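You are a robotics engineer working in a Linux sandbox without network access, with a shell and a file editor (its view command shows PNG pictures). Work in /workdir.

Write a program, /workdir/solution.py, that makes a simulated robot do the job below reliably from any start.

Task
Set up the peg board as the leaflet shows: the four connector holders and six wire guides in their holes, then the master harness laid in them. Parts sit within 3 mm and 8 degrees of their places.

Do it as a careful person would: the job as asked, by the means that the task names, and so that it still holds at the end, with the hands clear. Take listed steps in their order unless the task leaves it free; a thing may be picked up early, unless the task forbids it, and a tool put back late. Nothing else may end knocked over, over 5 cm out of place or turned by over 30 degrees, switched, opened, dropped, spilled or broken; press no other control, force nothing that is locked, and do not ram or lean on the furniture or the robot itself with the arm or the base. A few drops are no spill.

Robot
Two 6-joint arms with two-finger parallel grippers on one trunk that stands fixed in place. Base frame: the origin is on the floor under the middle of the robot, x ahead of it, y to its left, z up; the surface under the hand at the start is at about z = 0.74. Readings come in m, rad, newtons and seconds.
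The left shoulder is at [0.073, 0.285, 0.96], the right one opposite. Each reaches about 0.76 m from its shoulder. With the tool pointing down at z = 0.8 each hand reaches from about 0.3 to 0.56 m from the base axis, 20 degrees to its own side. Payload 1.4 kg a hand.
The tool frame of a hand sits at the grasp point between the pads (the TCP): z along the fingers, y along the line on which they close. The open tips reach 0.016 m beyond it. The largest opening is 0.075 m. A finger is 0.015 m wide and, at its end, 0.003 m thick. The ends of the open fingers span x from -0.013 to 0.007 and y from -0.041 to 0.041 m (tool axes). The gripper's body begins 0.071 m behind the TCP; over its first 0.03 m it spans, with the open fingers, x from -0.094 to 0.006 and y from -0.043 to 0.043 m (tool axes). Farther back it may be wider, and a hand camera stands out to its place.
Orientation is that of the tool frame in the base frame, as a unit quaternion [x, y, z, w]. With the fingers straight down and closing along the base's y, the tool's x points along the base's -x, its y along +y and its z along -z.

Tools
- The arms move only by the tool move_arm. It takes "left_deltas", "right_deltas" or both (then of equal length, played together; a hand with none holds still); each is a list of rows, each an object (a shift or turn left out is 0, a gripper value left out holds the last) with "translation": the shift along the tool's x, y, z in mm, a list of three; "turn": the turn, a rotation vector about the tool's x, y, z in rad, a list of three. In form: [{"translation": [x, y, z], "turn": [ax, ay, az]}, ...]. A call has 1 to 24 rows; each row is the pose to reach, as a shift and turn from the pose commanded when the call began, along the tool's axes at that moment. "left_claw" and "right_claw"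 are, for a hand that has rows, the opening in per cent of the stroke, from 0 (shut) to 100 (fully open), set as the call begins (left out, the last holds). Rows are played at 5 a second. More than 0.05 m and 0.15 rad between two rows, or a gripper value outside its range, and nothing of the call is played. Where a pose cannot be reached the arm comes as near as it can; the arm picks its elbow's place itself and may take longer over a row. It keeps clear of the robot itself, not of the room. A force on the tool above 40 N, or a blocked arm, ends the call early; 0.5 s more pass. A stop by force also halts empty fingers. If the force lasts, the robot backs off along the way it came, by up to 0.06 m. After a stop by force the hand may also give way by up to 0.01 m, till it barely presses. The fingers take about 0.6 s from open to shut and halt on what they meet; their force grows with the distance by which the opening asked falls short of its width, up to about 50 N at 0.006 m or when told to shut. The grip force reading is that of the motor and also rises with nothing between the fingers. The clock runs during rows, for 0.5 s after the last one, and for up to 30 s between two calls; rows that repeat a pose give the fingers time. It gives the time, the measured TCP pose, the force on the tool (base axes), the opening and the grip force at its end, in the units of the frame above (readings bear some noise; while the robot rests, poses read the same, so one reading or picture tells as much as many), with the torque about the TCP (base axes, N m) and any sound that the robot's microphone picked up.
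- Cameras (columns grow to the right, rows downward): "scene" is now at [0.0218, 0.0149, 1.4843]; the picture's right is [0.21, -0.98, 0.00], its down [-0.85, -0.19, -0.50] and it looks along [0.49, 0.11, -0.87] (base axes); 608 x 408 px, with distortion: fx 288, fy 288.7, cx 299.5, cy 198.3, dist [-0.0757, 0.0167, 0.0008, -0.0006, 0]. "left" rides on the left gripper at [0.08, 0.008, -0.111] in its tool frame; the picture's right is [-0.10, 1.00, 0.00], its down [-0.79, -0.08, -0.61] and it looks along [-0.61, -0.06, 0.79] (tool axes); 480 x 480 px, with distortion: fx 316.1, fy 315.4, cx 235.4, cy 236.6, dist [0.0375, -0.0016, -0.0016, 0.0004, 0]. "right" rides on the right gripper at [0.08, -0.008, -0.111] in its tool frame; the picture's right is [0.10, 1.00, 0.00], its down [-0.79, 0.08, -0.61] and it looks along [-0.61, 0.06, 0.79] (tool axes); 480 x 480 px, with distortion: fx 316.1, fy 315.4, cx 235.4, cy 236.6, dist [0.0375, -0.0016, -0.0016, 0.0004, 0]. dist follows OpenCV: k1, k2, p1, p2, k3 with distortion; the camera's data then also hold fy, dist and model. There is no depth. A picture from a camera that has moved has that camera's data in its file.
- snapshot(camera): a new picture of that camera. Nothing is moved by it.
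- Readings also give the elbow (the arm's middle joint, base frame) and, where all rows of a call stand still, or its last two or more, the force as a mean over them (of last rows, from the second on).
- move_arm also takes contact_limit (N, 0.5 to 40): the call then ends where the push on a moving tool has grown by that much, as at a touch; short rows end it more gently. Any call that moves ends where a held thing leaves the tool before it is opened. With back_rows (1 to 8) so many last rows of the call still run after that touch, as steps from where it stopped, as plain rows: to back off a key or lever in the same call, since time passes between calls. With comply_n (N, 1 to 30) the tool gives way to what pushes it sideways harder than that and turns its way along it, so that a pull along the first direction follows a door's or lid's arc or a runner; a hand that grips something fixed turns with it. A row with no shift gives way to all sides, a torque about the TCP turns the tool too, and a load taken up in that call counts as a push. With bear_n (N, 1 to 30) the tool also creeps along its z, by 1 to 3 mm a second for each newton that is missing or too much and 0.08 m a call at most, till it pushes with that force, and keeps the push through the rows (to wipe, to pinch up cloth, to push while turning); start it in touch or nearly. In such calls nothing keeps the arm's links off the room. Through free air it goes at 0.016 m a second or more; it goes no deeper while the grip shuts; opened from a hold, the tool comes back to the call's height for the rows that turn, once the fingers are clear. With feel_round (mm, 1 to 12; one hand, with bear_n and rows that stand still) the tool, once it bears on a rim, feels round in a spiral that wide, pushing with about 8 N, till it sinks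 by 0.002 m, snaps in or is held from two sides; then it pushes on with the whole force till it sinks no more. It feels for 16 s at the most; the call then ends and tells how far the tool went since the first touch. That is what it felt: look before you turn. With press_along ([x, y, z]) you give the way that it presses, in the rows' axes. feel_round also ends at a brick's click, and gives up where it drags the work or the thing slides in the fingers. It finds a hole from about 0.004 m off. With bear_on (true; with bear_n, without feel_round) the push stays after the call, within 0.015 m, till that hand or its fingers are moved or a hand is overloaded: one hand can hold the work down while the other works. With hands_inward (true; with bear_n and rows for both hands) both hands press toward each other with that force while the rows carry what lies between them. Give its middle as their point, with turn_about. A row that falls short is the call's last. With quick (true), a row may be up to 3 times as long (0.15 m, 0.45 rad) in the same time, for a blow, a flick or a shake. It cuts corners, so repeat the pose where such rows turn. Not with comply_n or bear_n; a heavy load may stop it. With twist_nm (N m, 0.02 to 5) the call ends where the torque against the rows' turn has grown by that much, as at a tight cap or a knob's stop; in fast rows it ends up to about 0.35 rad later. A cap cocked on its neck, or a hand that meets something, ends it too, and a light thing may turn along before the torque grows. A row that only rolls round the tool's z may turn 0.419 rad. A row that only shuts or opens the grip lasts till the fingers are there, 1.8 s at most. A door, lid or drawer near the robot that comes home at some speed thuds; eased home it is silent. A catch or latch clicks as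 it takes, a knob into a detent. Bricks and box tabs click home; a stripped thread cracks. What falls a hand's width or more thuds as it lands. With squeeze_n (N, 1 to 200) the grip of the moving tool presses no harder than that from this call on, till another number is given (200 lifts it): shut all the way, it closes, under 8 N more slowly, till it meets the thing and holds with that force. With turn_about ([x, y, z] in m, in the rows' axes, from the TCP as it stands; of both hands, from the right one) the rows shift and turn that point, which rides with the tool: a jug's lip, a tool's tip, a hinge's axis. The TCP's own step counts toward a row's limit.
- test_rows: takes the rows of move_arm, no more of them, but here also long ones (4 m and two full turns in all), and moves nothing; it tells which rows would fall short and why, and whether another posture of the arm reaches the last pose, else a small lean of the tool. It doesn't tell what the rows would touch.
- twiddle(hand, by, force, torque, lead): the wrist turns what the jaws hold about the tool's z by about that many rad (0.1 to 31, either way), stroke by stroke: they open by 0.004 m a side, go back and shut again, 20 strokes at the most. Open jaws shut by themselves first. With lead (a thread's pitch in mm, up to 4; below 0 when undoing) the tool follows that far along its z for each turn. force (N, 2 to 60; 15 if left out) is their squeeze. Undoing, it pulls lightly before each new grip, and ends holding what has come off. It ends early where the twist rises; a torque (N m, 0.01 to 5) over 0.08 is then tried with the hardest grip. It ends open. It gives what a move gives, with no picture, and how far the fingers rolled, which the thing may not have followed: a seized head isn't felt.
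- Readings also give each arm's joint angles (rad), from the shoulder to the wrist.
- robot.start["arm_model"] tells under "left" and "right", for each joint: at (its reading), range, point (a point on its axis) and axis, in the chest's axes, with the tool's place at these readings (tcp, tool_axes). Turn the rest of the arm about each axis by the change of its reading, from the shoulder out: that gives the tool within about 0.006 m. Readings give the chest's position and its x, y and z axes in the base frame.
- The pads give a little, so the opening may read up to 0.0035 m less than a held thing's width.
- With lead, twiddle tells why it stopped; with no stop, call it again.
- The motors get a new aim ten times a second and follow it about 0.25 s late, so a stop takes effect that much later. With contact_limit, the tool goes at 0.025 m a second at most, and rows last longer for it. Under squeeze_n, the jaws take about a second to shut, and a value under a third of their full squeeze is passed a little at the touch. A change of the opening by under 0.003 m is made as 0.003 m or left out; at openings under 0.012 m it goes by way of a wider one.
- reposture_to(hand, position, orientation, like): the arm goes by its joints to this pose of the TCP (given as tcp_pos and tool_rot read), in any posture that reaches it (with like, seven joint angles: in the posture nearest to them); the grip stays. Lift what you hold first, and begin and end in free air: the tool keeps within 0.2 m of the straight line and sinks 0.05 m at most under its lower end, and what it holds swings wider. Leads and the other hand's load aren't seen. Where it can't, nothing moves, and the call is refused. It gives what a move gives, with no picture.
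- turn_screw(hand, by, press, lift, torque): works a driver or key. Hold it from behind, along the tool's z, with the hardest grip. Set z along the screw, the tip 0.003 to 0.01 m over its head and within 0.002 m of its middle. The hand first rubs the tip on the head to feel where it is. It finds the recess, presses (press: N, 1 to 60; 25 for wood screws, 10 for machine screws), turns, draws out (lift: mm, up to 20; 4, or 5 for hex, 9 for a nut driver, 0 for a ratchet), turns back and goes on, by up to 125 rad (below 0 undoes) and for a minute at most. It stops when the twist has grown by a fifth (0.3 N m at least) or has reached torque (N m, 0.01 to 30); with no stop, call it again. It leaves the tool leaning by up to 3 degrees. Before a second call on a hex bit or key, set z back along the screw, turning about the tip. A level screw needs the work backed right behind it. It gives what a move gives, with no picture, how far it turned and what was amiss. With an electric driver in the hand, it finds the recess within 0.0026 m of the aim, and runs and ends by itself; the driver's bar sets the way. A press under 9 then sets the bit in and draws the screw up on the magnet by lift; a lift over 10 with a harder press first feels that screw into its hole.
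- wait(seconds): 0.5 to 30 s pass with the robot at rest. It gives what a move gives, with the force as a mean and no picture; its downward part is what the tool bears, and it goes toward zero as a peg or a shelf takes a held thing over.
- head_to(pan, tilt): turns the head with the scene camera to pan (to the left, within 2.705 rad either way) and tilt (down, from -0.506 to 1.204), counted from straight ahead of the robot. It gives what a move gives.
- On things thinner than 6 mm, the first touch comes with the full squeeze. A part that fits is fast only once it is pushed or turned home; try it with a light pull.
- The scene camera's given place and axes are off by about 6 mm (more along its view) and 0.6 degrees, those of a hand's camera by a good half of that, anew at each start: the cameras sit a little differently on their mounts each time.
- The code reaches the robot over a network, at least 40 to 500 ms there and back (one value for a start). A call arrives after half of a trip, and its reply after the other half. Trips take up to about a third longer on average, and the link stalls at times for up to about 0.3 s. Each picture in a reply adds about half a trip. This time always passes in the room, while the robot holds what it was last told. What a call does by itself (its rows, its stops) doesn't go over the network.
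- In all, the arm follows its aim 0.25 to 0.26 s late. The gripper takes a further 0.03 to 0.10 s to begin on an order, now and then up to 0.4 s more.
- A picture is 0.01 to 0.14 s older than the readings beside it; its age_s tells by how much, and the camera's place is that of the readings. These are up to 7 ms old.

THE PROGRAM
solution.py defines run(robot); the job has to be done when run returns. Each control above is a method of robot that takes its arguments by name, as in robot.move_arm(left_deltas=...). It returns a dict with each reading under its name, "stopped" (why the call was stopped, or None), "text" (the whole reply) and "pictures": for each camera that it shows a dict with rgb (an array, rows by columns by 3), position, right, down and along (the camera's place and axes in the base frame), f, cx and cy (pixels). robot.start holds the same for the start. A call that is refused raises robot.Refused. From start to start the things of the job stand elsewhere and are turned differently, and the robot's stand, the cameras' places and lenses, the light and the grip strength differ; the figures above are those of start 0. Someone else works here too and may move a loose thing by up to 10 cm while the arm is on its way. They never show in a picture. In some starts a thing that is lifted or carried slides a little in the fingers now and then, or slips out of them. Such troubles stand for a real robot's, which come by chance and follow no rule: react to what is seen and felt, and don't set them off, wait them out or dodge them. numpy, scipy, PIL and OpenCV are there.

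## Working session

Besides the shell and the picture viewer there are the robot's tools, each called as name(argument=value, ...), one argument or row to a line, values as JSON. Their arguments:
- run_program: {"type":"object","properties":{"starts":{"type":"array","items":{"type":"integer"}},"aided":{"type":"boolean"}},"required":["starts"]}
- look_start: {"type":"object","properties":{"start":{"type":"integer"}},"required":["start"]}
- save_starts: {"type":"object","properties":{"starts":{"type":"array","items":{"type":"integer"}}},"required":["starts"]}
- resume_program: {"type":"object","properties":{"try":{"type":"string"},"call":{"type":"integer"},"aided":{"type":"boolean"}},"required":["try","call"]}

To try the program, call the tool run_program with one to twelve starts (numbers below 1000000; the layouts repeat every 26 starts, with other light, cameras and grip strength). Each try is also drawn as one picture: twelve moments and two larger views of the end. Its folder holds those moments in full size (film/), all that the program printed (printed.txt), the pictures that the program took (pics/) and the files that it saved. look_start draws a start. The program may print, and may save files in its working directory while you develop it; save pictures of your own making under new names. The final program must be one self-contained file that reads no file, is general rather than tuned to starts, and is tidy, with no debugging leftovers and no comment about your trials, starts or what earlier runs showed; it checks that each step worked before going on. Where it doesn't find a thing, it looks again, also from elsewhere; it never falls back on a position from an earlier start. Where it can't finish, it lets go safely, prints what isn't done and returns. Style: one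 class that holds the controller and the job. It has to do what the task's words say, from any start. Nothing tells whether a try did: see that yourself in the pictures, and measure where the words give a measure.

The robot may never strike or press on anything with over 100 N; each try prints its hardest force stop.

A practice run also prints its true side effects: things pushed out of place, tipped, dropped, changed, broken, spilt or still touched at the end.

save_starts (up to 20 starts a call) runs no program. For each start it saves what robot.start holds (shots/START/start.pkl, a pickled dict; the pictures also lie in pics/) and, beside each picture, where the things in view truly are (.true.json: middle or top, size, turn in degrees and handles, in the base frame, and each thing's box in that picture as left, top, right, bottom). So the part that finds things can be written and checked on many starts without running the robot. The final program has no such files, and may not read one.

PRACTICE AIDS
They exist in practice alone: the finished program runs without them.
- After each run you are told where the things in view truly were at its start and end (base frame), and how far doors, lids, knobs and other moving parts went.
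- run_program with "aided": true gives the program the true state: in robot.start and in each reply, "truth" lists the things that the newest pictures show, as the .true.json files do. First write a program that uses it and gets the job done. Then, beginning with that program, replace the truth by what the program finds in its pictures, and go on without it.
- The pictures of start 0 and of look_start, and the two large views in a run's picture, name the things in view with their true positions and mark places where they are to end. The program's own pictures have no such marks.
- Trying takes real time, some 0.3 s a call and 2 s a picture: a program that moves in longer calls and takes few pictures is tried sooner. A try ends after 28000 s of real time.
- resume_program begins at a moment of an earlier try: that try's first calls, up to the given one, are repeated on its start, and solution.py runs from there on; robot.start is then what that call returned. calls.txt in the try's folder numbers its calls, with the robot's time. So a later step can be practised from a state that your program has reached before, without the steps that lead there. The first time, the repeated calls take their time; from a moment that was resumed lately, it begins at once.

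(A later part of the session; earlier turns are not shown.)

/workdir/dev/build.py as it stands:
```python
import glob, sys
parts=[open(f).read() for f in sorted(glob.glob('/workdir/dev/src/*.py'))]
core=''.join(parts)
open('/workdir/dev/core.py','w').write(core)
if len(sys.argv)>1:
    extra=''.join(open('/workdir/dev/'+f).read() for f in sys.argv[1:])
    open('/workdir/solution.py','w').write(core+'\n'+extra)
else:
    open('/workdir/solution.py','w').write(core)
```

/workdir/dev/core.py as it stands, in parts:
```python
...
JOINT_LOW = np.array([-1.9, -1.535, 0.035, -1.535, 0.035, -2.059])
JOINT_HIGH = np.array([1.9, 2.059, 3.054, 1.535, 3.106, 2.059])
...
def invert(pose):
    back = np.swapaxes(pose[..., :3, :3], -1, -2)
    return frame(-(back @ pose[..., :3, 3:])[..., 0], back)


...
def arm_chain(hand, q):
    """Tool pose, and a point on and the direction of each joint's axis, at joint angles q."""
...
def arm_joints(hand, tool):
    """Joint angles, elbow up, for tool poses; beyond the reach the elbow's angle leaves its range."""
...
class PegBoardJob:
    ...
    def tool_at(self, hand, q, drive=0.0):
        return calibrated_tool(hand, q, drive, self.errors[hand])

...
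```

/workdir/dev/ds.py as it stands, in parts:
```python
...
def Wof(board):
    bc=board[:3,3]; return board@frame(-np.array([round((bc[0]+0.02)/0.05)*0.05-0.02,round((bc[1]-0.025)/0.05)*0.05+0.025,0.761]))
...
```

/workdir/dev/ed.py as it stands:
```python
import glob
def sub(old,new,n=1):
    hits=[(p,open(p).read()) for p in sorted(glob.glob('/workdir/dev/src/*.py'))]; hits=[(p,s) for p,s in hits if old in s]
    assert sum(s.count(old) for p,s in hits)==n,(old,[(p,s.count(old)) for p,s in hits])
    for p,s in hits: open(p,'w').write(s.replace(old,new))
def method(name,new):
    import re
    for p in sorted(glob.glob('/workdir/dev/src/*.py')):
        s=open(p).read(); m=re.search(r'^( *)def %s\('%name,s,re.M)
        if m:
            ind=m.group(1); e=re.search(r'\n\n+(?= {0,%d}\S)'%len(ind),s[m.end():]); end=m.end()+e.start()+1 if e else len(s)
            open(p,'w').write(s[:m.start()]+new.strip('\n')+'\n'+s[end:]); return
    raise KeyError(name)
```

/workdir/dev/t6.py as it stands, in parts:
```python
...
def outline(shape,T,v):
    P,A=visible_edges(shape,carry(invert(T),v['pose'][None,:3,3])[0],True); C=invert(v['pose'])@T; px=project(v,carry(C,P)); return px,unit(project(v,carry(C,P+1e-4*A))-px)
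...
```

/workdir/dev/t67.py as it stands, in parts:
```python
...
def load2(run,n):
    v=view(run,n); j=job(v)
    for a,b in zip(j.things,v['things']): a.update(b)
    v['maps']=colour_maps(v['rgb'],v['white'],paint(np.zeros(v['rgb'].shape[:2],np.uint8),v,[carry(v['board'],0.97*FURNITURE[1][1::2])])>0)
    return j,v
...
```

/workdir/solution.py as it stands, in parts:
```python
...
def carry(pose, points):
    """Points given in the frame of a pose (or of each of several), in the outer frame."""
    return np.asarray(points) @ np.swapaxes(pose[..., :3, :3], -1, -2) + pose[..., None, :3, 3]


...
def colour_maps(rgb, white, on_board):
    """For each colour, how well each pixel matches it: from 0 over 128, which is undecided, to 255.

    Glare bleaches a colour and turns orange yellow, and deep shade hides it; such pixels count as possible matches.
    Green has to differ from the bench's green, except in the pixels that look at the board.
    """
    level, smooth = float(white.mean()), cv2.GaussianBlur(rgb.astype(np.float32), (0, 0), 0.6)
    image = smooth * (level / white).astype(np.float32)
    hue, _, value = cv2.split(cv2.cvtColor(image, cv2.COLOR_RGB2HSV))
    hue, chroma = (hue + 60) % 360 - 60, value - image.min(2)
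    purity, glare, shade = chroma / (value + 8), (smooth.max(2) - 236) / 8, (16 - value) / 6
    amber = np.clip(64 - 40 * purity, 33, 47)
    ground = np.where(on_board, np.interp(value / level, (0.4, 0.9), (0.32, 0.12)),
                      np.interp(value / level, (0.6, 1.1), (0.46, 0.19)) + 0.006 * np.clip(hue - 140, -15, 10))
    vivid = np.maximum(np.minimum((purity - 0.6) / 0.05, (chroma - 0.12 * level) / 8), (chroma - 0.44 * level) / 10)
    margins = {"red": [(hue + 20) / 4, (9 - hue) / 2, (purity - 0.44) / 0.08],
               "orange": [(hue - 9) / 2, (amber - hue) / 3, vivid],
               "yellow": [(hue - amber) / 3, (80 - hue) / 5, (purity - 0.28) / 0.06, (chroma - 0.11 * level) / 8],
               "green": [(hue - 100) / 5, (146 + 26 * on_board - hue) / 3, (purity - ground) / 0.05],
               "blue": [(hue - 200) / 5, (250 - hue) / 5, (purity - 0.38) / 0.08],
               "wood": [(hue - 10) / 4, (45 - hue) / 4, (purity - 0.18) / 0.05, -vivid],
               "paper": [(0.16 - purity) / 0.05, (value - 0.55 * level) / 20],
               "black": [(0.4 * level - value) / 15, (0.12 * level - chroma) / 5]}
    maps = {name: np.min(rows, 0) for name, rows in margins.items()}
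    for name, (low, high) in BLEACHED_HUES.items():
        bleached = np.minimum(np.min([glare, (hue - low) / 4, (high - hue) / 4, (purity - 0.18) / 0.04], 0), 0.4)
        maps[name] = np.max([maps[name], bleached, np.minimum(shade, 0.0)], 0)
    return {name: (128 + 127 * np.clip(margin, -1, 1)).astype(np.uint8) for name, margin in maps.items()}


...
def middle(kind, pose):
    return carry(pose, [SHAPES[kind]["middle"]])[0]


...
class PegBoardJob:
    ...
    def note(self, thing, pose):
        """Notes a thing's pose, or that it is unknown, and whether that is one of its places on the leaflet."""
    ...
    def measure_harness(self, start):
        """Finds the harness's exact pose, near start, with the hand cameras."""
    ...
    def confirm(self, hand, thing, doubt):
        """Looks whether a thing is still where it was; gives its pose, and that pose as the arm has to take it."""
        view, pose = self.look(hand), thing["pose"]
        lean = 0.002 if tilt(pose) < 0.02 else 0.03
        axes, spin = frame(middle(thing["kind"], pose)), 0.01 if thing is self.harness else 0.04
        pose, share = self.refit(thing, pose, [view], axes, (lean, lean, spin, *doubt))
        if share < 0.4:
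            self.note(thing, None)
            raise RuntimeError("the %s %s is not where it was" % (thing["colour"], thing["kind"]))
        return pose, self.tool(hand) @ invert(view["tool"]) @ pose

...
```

```bash
cd /workdir/runs; sed -n '/INSPECT/,$p' 026_start76/log.txt | grep -E "master|lay|pushed|TROUBLE" | cut -c1-170
```

```text
[534 881]  note master10 (77,402,-19 t0 y165) seat None TRUE err [0.3, 0.0, 1.6] tilt 0/0 yaw 165/165
[534 881] TAKE master10 (77,402,-19 t0 y165) left g545 w11 lean 7>8 to (0,312,-21 t0 y180) cpu 47
[548 903]  lay (0,312,-21 t0 y180)
[556 917]   pushed [[-1.0, 0.1, 0.9], [-1.9, 0.4, -0.2], [0.0, -0.2, 0.4], [-0.6, -0.1, 3.6]] [0.3, 1.4, 4.9]
[573 951]  note master10 (-1,312,-20 t0 y-180) seat None TRUE err [0.6, 0.8, 1.0] tilt 0/0 yaw -180/-180
[573 951] TAKE master10 (-1,312,-20 t0 y-180) right g436 w11 lean 15>15 to (0,0,14 t0 y-90) cpu 51
[594 997]  lay (0,0,14 t0 y-90)
[600 1008]   pushed [[1.5, -0.4, -0.6], [0.3, -0.4, -1.1], [0.4, -0.5, 0.4], [0.6, 0.5, 2.7]] [-3.1, -0.4, 4.8]
[612 1033]  note master10 (2,-0,14 t0 y-90) seat None TRUE err [1.4, -0.2, -0.4] tilt 0/0 yaw -90/-90
[612 1033] TAKE master10 (2,-0,14 t0 y-90) right g434 w11 lean 7>8 to (0,0,14 t0 y-90) cpu 57
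[631 1067]  lay (0,0,14 t0 y-90)
[639 1080]   pushed [[-2.3, -1.4, -1.8], [0.6, -0.0, 1.9], [0.5, -0.1, 0.1], [1.1, 0.5, 2.1]] [1.3, -2.3, 2.7]
[652 1107]  note master10 (2,1,14 t0 y-90) seat None TRUE err [0.6, -0.4, 0.2] tilt 0/0 yaw -90/-90
[652 1107] TAKE master10 (2,1,14 t0 y-90) right g434 w11 lean 7>8 to (0,0,14 t0 y-90) cpu 63
[670 1140]  lay (0,0,14 t0 y-90)
[678 1153]   pushed [[-0.3, -0.6, -0.7], [-0.0, -0.6, 1.6], [0.2, 0.5, -0.2], [1.9, 1.1, 3.0]] [-1.1, -0.4, 4.6]
[691 1179]  note master10 (3,2,14 t0 y-90) seat None TRUE err [1.1, -0.2, 0.1] tilt 0/0 yaw -90/-90
[691 1179] TAKE master10 (3,2,14 t0 y-90) right g434 w11 lean 7>8 to (0,0,14 t0 y-90) cpu 69
[707 1209]  lay (0,0,14 t0 y-90)
[712 1218]   pushed [[-0.4, -0.3, 0.6], [0.1, 0.7, -0.4], [-0.0, -0.0, 0.2], [1.0, 0.4, 3.1]] [-0.2, -1.3, 4.3]
[724 1244]  note master10 (2,-0,14 t0 y-90) seat None TRUE err [0.4, -0.3, 0.2] tilt 0/0 yaw -90/-90
[724 1244] TAKE master10 (2,-0,14 t0 y-90) right g434 w11 lean 7>8 to (0,0,14 t0 y-90) cpu 76
[740 1274]  lay (0,0,14 t0 y-90)
[745 1284]   pushed [[-0.3, -0.3, -1.0], [-0.0, -0.9, -0.6], [-0.5, 0.4, -0.4], [-0.1, 0.4, 2.9]] [-0.2, -0.5, 4.9]
[757 1310]  note master10 (1,1,14 t0 y-90) seat 10 TRUE err [1.2, -0.3, -0.4] tilt 0/0 yaw -90/-90
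```

```bash
cd /workdir/dev; export OMP_NUM_THREADS=1 OPENBLAS_NUM_THREADS=1; python3 - <<'E'
from ed import *
method('joints_for','''
    def joints_for(self, hand, tool, drive=0.0, rounds=4):
        """The joint readings at which the tool truly has these poses; the search sets out from a bent elbow."""
        q = arm_joints(hand, tool)
        for bend in (0.85, 0.25, 0.25, 0.25)[:rounds]:
            near = np.clip(q, JOINT_LOW + [0, 0, bend, 0, 0, 0], JOINT_HIGH)
            q = arm_joints(hand, tool @ invert(self.tool_at(hand, near, drive)) @ arm_chain(hand, near)[0])
        return q
''')
E
cat > t82.py <<'E'
import glob,os,cv2,numpy as np
seen={}
for r in sorted(glob.glob('/workdir/runs/0[12]*_start*')):
    s=int(r.split('start')[1]); 
    if s in seen: continue
    row=[]
    for cam in ('right','left','scene'):
        P=sorted(glob.glob(r+f'/pics/*_{cam}.png'))
        if len(P)<(9 if cam!='scene' else 2): break
        im=[cv2.imread(p)[:200 if cam!='scene' else 408].max(2) for p in P[1:9]]
        row.append((np.median([np.percentile(i,80) for i in im]),np.mean([(i>250).mean() for i in im]),np.median([np.percentile(cv2.imread(p)[:200].max(2),50) for p in P[:1]])))
    if len(row)==3: seen[s]=row
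for s,row in sorted(seen.items(),key=lambda x:-max(x[1][0][0],x[1][1][0]))[:12]: print(s,np.round(row,2).tolist())
A=np.array(list(seen.values())); print(len(A)); 
for k in range(3): print(np.percentile(A[:,k,0],[0,5,25,50,75,95,100]))
E
python3 t82.py; ls /workdir/shots | wc -l; ls /workdir/shots | tr '\n' ' '
```

```text
67 [[232.5, 0.08, 117.0], [255.0, 0.75, 254.0], [195.0, 0.0, 158.0]]
49 [[208.5, 0.01, 142.0], [253.0, 0.24, 163.0], [191.5, 0.06, 160.0]]
57 [[239.5, 0.07, 187.0], [211.0, 0.0, 119.0], [205.0, 0.03, 132.0]]
25 [[198.0, 0.01, 126.0], [239.0, 0.04, 128.0], [187.0, 0.02, 127.0]]
5 [[236.5, 0.06, 98.0], [202.0, 0.0, 74.0], [168.0, 0.0, 122.0]]
18 [[233.5, 0.02, 64.0], [196.5, 0.0, 62.0], [193.0, 0.02, 150.0]]
50 [[199.5, 0.01, 142.0], [231.5, 0.01, 97.0], [205.0, 0.08, 141.0]]
10 [[212.0, 0.0, 125.0], [227.5, 0.03, 127.0], [199.0, 0.07, 139.0]]
34 [[227.0, 0.07, 191.0], [207.0, 0.0, 96.0], [183.5, 0.03, 128.0]]
52 [[219.5, 0.01, 134.0], [227.0, 0.01, 121.0], [191.0, 0.0, 132.0]]
8 [[225.0, 0.01, 153.0], [226.0, 0.01, 112.0], [159.0, 0.0, 116.0]]
51 [[224.0, 0.02, 131.0], [207.5, 0.0, 72.0], [184.0, 0.03, 143.0]]
69
[160.5 171.4 188.  195.  208.5 230.3 239.5]
[158.5 165.  185.5 197.  207.5 229.9 255. ]
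[142.  143.7 171.  184.  193.  211.  224.5]
28
0 1 10 11 12 13 14 15 16 17 18 19 2 28 29 3 30 31 32 33 4 5 54 55 6 7 8 9 
```

```bash
cd /workdir/runs; python3 - <<'E'
import cv2, numpy as np, glob, os
rows=[]
for r in ('026_start67','024_start49'):
    P=sorted(glob.glob(f'{r}/pics/*_left.png')); Q=sorted(glob.glob(f'{r}/pics/*_right.png'))
    rows.append(np.hstack([cv2.resize(cv2.imread(p),(300,300)) for p in (P[0],P[1],P[4],P[-3],Q[0],Q[1])]))
cv2.imwrite('/tmp/m.png',np.vstack(rows))
E
```

```text
(no output)
```

View /tmp/m.png

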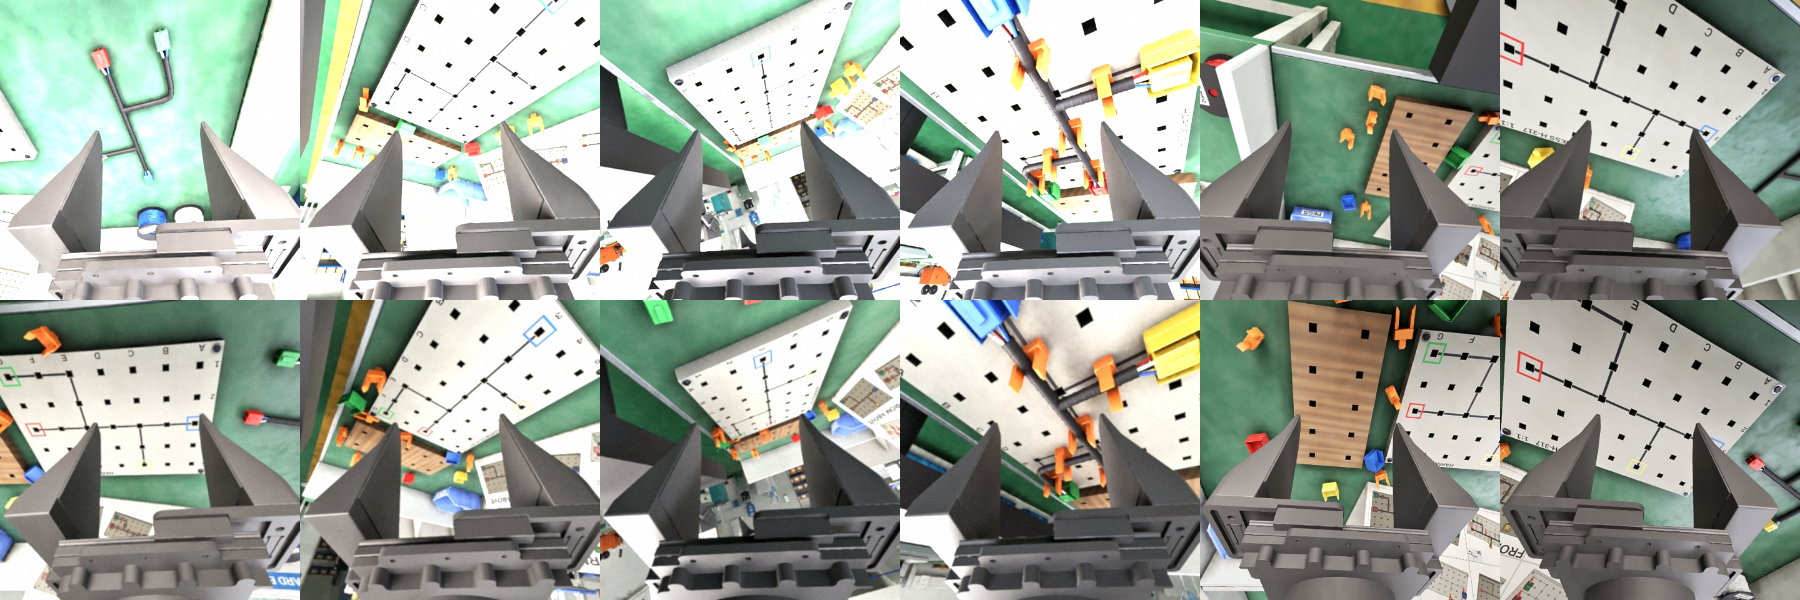

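save_starts(
  starts=[1000,1001,1002,1003,1004,1005,1006,1007,1008,1009,1010,1011,1012,1013,1014,1015,1016,1017,1018,1019],
)

```text
shots/1000: start.pkl, pics/000_scene.true.json, pics/000_right.true.json, pics/000_left.true.json
shots/1001: start.pkl, pics/000_scene.true.json, pics/000_right.true.json, pics/000_left.true.json
shots/1002: start.pkl, pics/000_scene.true.json, pics/000_right.true.json, pics/000_left.true.json
shots/1003: start.pkl, pics/000_scene.true.json, pics/000_right.true.json, pics/000_left.true.json
shots/1004: start.pkl, pics/000_scene.true.json, pics/000_right.true.json, pics/000_left.true.json
shots/1005: start.pkl, pics/000_scene.true.json, pics/000_right.true.json, pics/000_left.true.json
shots/1006: start.pkl, pics/000_scene.true.json, pics/000_right.true.json, pics/000_left.true.json
shots/1007: start.pkl, pics/000_scene.true.json, pics/000_right.true.json, pics/000_left.true.json
shots/1008: start.pkl, pics/000_scene.true.json, pics/000_right.true.json, pics/000_left.true.json
shots/1009: start.pkl, pics/000_scene.true.json, pics/000_right.true.json, pics/000_left.true.json
shots/1010: start.pkl, pics/000_scene.true.json, pics/000_right.true.json, pics/000_left.true.json
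shots/1011: start.pkl, pics/000_scene.true.json, pics/000_right.true.json, pics/000_left.true.json
shots/1012: start.pkl, pics/000_scene.true.json, pics/000_right.true.json, pics/000_left.true.json
shots/1013: start.pkl, pics/000_scene.true.json, pics/000_right.true.json, pics/000_left.true.json
shots/1014: start.pkl, pics/000_scene.true.json, pics/000_right.true.json, pics/000_left.true.json
shots/1015: start.pkl, pics/000_scene.true.json, pics/000_right.true.json, pics/000_left.true.json
shots/1016: start.pkl, pics/000_scene.true.json, pics/000_right.true.json, pics/000_left.true.json
shots/1017: start.pkl, pics/000_scene.true.json, pics/000_right.true.json, pics/000_left.true.json
shots/1018: start.pkl, pics/000_scene.true.json, pics/000_right.true.json, pics/000_left.true.json
shots/1019: start.pkl, pics/000_scene.true.json, pics/000_right.true.json, pics/000_left.true.json
```

save_starts(
  starts=[1020,1021,1022,1023,1024,1025,1026,1027,1028,1029,1030,1031,1032,1033,1034,1035,1036,1037,1038,1039],
)

```text
shots/1020: start.pkl, pics/000_scene.true.json, pics/000_right.true.json, pics/000_left.true.json
shots/1021: start.pkl, pics/000_scene.true.json, pics/000_right.true.json, pics/000_left.true.json
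shots/1022: start.pkl, pics/000_scene.true.json, pics/000_right.true.json, pics/000_left.true.json
shots/1023: start.pkl, pics/000_scene.true.json, pics/000_right.true.json, pics/000_left.true.json
shots/1024: start.pkl, pics/000_scene.true.json, pics/000_right.true.json, pics/000_left.true.json
shots/1025: start.pkl, pics/000_scene.true.json, pics/000_right.true.json, pics/000_left.true.json
shots/1026: start.pkl, pics/000_scene.true.json, pics/000_right.true.json, pics/000_left.true.json
shots/1027: start.pkl, pics/000_scene.true.json, pics/000_right.true.json, pics/000_left.true.json
shots/1028: start.pkl, pics/000_scene.true.json, pics/000_right.true.json, pics/000_left.true.json
shots/1029: start.pkl, pics/000_scene.true.json, pics/000_right.true.json, pics/000_left.true.json
shots/1030: start.pkl, pics/000_scene.true.json, pics/000_right.true.json, pics/000_left.true.json
shots/1031: start.pkl, pics/000_scene.true.json, pics/000_right.true.json, pics/000_left.true.json
shots/1032: start.pkl, pics/000_scene.true.json, pics/000_right.true.json, pics/000_left.true.json
shots/1033: start.pkl, pics/000_scene.true.json, pics/000_right.true.json, pics/000_left.true.json
shots/1034: start.pkl, pics/000_scene.true.json, pics/000_right.true.json, pics/000_left.true.json
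shots/1035: start.pkl, pics/000_scene.true.json, pics/000_right.true.json, pics/000_left.true.json
shots/1036: start.pkl, pics/000_scene.true.json, pics/000_right.true.json, pics/000_left.true.json
shots/1037: start.pkl, pics/000_scene.true.json, pics/000_right.true.json, pics/000_left.true.json
shots/1038: start.pkl, pics/000_scene.true.json, pics/000_right.true.json, pics/000_left.true.json
shots/1039: start.pkl, pics/000_scene.true.json, pics/000_right.true.json, pics/000_left.true.json
```

save_starts(
  starts=[1040,1041,1042,1043,1044,1045,1046,1047,1048,1049,1050,1051,1052,1053,1054,1055,1056,1057,1058,1059],
)

```text
shots/1040: start.pkl, pics/000_scene.true.json, pics/000_right.true.json, pics/000_left.true.json
shots/1041: start.pkl, pics/000_scene.true.json, pics/000_right.true.json, pics/000_left.true.json
shots/1042: start.pkl, pics/000_scene.true.json, pics/000_right.true.json, pics/000_left.true.json
shots/1043: start.pkl, pics/000_scene.true.json, pics/000_right.true.json, pics/000_left.true.json
shots/1044: start.pkl, pics/000_scene.true.json, pics/000_right.true.json, pics/000_left.true.json
shots/1045: start.pkl, pics/000_scene.true.json, pics/000_right.true.json, pics/000_left.true.json
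shots/1046: start.pkl, pics/000_scene.true.json, pics/000_right.true.json, pics/000_left.true.json
shots/1047: start.pkl, pics/000_scene.true.json, pics/000_right.true.json, pics/000_left.true.json
shots/1048: start.pkl, pics/000_scene.true.json, pics/000_right.true.json, pics/000_left.true.json
shots/1049: start.pkl, pics/000_scene.true.json, pics/000_right.true.json, pics/000_left.true.json
shots/1050: start.pkl, pics/000_scene.true.json, pics/000_right.true.json, pics/000_left.true.json
shots/1051: start.pkl, pics/000_scene.true.json, pics/000_right.true.json, pics/000_left.true.json
shots/1052: start.pkl, pics/000_scene.true.json, pics/000_right.true.json, pics/000_left.true.json
shots/1053: start.pkl, pics/000_scene.true.json, pics/000_right.true.json, pics/000_left.true.json
shots/1054: start.pkl, pics/000_scene.true.json, pics/000_right.true.json, pics/000_left.true.json
shots/1055: start.pkl, pics/000_scene.true.json, pics/000_right.true.json, pics/000_left.true.json
shots/1056: start.pkl, pics/000_scene.true.json, pics/000_right.true.json, pics/000_left.true.json
shots/1057: start.pkl, pics/000_scene.true.json, pics/000_right.true.json, pics/000_left.true.json
shots/1058: start.pkl, pics/000_scene.true.json, pics/000_right.true.json, pics/000_left.true.json
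shots/1059: start.pkl, pics/000_scene.true.json, pics/000_right.true.json, pics/000_left.true.json
```

save_starts(
  starts=[1060,1061,1062,1063,1064,1065,1066,1067,1068,1069,1070,1071,1072,1073,1074,1075,1076,1077,1078,1079],
)

```text
shots/1060: start.pkl, pics/000_scene.true.json, pics/000_right.true.json, pics/000_left.true.json
shots/1061: start.pkl, pics/000_scene.true.json, pics/000_right.true.json, pics/000_left.true.json
shots/1062: start.pkl, pics/000_scene.true.json, pics/000_right.true.json, pics/000_left.true.json
shots/1063: start.pkl, pics/000_scene.true.json, pics/000_right.true.json, pics/000_left.true.json
shots/1064: start.pkl, pics/000_scene.true.json, pics/000_right.true.json, pics/000_left.true.json
shots/1065: start.pkl, pics/000_scene.true.json, pics/000_right.true.json, pics/000_left.true.json
shots/1066: start.pkl, pics/000_scene.true.json, pics/000_right.true.json, pics/000_left.true.json
shots/1067: start.pkl, pics/000_scene.true.json, pics/000_right.true.json, pics/000_left.true.json
shots/1068: start.pkl, pics/000_scene.true.json, pics/000_right.true.json, pics/000_left.true.json
shots/1069: start.pkl, pics/000_scene.true.json, pics/000_right.true.json, pics/000_left.true.json
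shots/1070: start.pkl, pics/000_scene.true.json, pics/000_right.true.json, pics/000_left.true.json
shots/1071: start.pkl, pics/000_scene.true.json, pics/000_right.true.json, pics/000_left.true.json
shots/1072: start.pkl, pics/000_scene.true.json, pics/000_right.true.json, pics/000_left.true.json
shots/1073: start.pkl, pics/000_scene.true.json, pics/000_right.true.json, pics/000_left.true.json
shots/1074: start.pkl, pics/000_scene.true.json, pics/000_right.true.json, pics/000_left.true.json
shots/1075: start.pkl, pics/000_scene.true.json, pics/000_right.true.json, pics/000_left.true.json
shots/1076: start.pkl, pics/000_scene.true.json, pics/000_right.true.json, pics/000_left.true.json
shots/1077: start.pkl, pics/000_scene.true.json, pics/000_right.true.json, pics/000_left.true.json
shots/1078: start.pkl, pics/000_scene.true.json, pics/000_right.true.json, pics/000_left.true.json
shots/1079: start.pkl, pics/000_scene.true.json, pics/000_right.true.json, pics/000_left.true.json
```

```bash
cd /workdir/shots; ls 1000 1000/pics; python3 - <<'E'
import glob,cv2,numpy as np
R=[]
for d in sorted(glob.glob('10[0-9][0-9]')):
    for c in ('right','left','scene'):
        p=glob.glob(f'{d}/pics/*{c}.png')[0]; g=cv2.imread(p).max(2); R.append((c,int(d),float(np.median(g)),float((g>250).mean()),float(np.percentile(g,95)),p))
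ims=[]
for c in ('right','left','scene'):
    S=sorted([r for r in R if r[0]==c],key=lambda r:-r[2]); print(c,[(r[1],r[2],round(r[3],2)) for r in S[:5]],[(r[1],r[2],r[4]) for r in S[-3:]])
    row=[]
    for r in S[:5]+S[-2:]:
        im=cv2.resize(cv2.imread(r[5]),(240,240)); cv2.putText(im,f'{r[1]} {c}',(5,20),0,0.6,(0,0,255),2); row.append(im)
    ims.append(np.hstack(row))
cv2.imwrite('/tmp/m.png',np.vstack(ims))
E
```

```text
1000:
pics
start.pkl

1000/pics:
000_left.json
000_left.png
000_left.true.json
000_right.json
000_right.png
000_right.true.json
000_scene.json
000_scene.png
000_scene.true.json
right [(1003, 148.0, 0.01), (1079, 147.0, 0.03), (1007, 141.0, 0.03), (1037, 138.0, 0.0), (1041, 138.0, 0.03)] [(1018, 77.0, 175.0), (1032, 75.0, 205.0), (1051, 72.0, 187.0)]
left [(1007, 155.0, 0.14), (1025, 142.0, 0.04), (1031, 142.0, 0.04), (1073, 138.0, 0.05), (1054, 137.0, 0.04)] [(1065, 74.0, 186.0), (1055, 69.0, 146.0), (1032, 68.0, 181.0)]
scene [(1029, 127.0, 0.11), (1064, 120.0, 0.08), (1047, 118.0, 0.02), (1007, 117.0, 0.1), (1076, 113.0, 0.03)] [(1058, 76.0, 232.0), (1078, 72.0, 218.0), (1044, 64.0, 239.0)]
```

View /tmp/m.png

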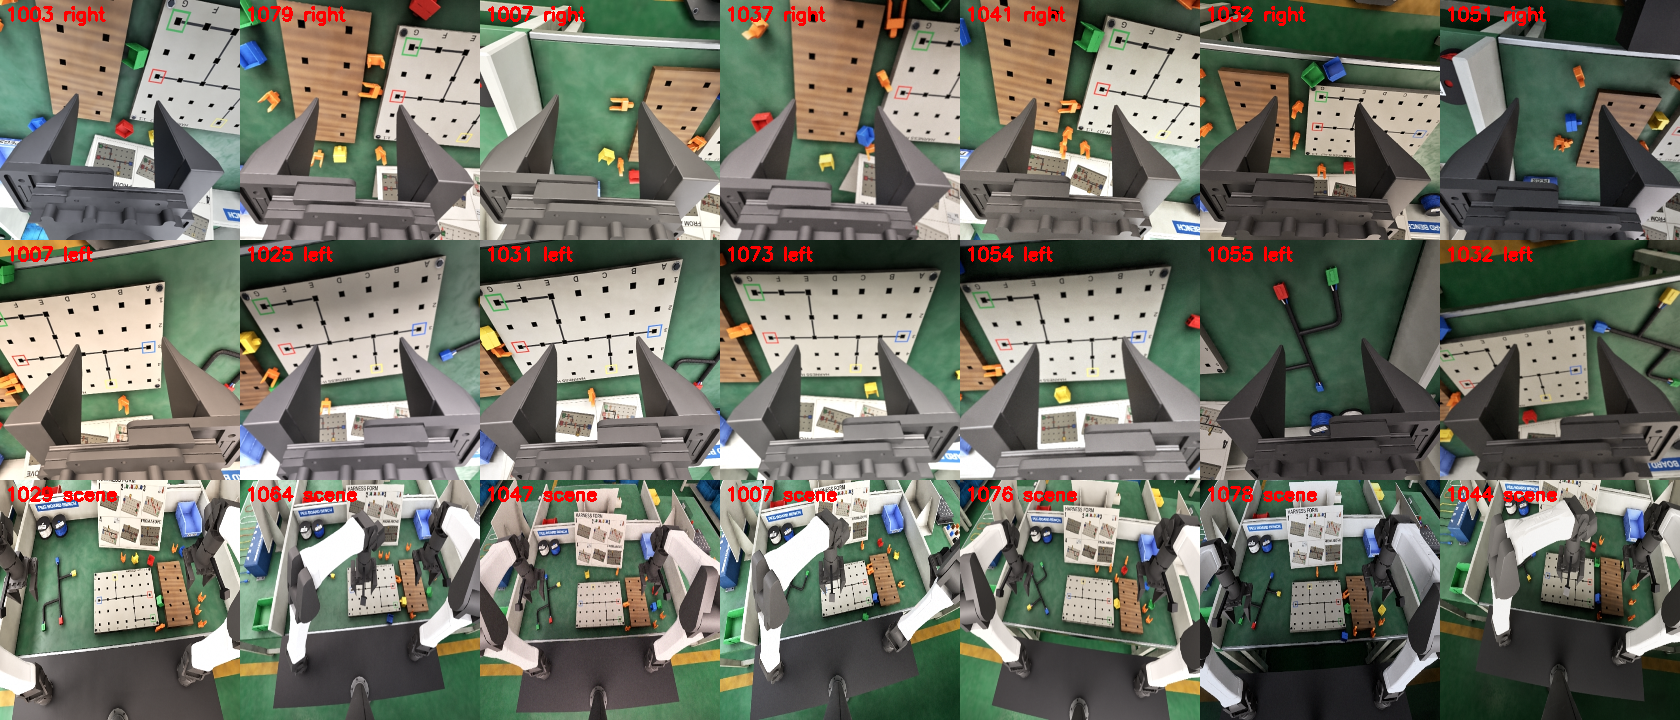

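```bash
cd /workdir/dev; export OMP_NUM_THREADS=1 OPENBLAS_NUM_THREADS=1; python3 - <<'E'
from ed import *
sub('''    Green has to differ from the bench's green, except in the pixels that look at the board.
''','''    Green has to differ from the bench's green, except in the pixels that look at the board. Amid glare, black is grey.
''')
sub('''    amber = np.clip(64 - 40 * purity, 33, 47)
''','''    amber = np.clip(64 - 40 * purity, 33, 47)
    grey = np.interp(cv2.blur((glare > 1).astype(np.float32), (61, 61)), (0.0, 0.5), (0.4, 0.75))
''')
sub('''"black": [(0.4 * level - value) / 15,''','''"black": [(grey * level - value) / 15,''')
sub('''        """Looks whether a thing is still where it was; gives its pose, and that pose as the arm has to take it."""
''','''        """Looks whether a thing is still where it was; gives its pose, and that pose as the arm has to take it.

        A thing that has been found again after failed tries needs to show less of its outline.
        """
''')
sub('''        if share < 0.4:
            self.note(thing, None)
''','''        if share < np.interp(len(thing["failed"]), (1, 3), (0.4, 0.26)):
            self.note(thing, None)
''')
E
cat > t83.py <<'E'
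from t67 import *
for ns in ((173,174,175),(181,182,183),(185,186,187)):
    V=[load2('026_start67',n) for n in ns]; j=V[0][0]; views=[v for _,v in V]; j.robot.start={'pictures':{'scene':{'position':np.array([0.02,0,1.48])}}}
    j.survey=lambda *a: views; f=j.refit; sh=[]
    def g(*a,**k): r=f(*a,**k); sh.append(round(float(r[1]),2)); return r
    j.refit=g; j.measure_harness(j.harness['pose']); tr=[x for x in views[-1]['truth'] if 'harness' in x['name']][0]
    print(ns,sh,j.harness['seat'],j.harness['pose'] is not None and (1000*(middle('harness',j.harness['pose'])-carry(Wof(j.board),[tr['centre']])[0])).round(1))
E
python3 t83.py; python3 build.py; python3 t83.py; python3 lint.py 2>&1 | grep -E "undefined|globals"; awk 'length>120' /workdir/solution.py | wc -l; time python3 t62.py "range(40)" 2>&1 | tail -n 8
```

```text
(173, 174, 175) [0.5, 0.45, 0.44, 0.04, 0.07] None [ 1.1 -0.7 -0.7]
(181, 182, 183) [0.4, 0.26, 0.34, 0.04, 0.11] None False
(185, 186, 187) [0.44, 0.4, 0.42, 0.04, 0.07] 10 [ 1.1  0.2 -0.5]
(173, 174, 175) [0.84, 0.56, 0.79, 0.05, 0.14] None [ 0.6 -0.5 -0.4]
(181, 182, 183) [0.85, 0.69, 0.77, 0.04, 0.24] 10 [-0.   0.4  0.3]
(185, 186, 187) [0.8, 0.48, 0.73, 0.06, 0.15] 10 [ 0.8  0.1 -0.4]
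unused globals ['filling', 'run', 'spins']
undefined attrs set() unused attrs {'run', '__init__'}
0
Counter({0: 38, 1: 2}) mean time 1.4675
[]
real	0m35.908s
user	1m2.097s
sys	0m1.043s
```

```bash
cd /workdir/dev; python3 build.py; cp /workdir/solution.py final_v3.py; rm -rf src_old9; cp -r src src_old9; grep -c Spy /workdir/solution.py
```

```text
0
```

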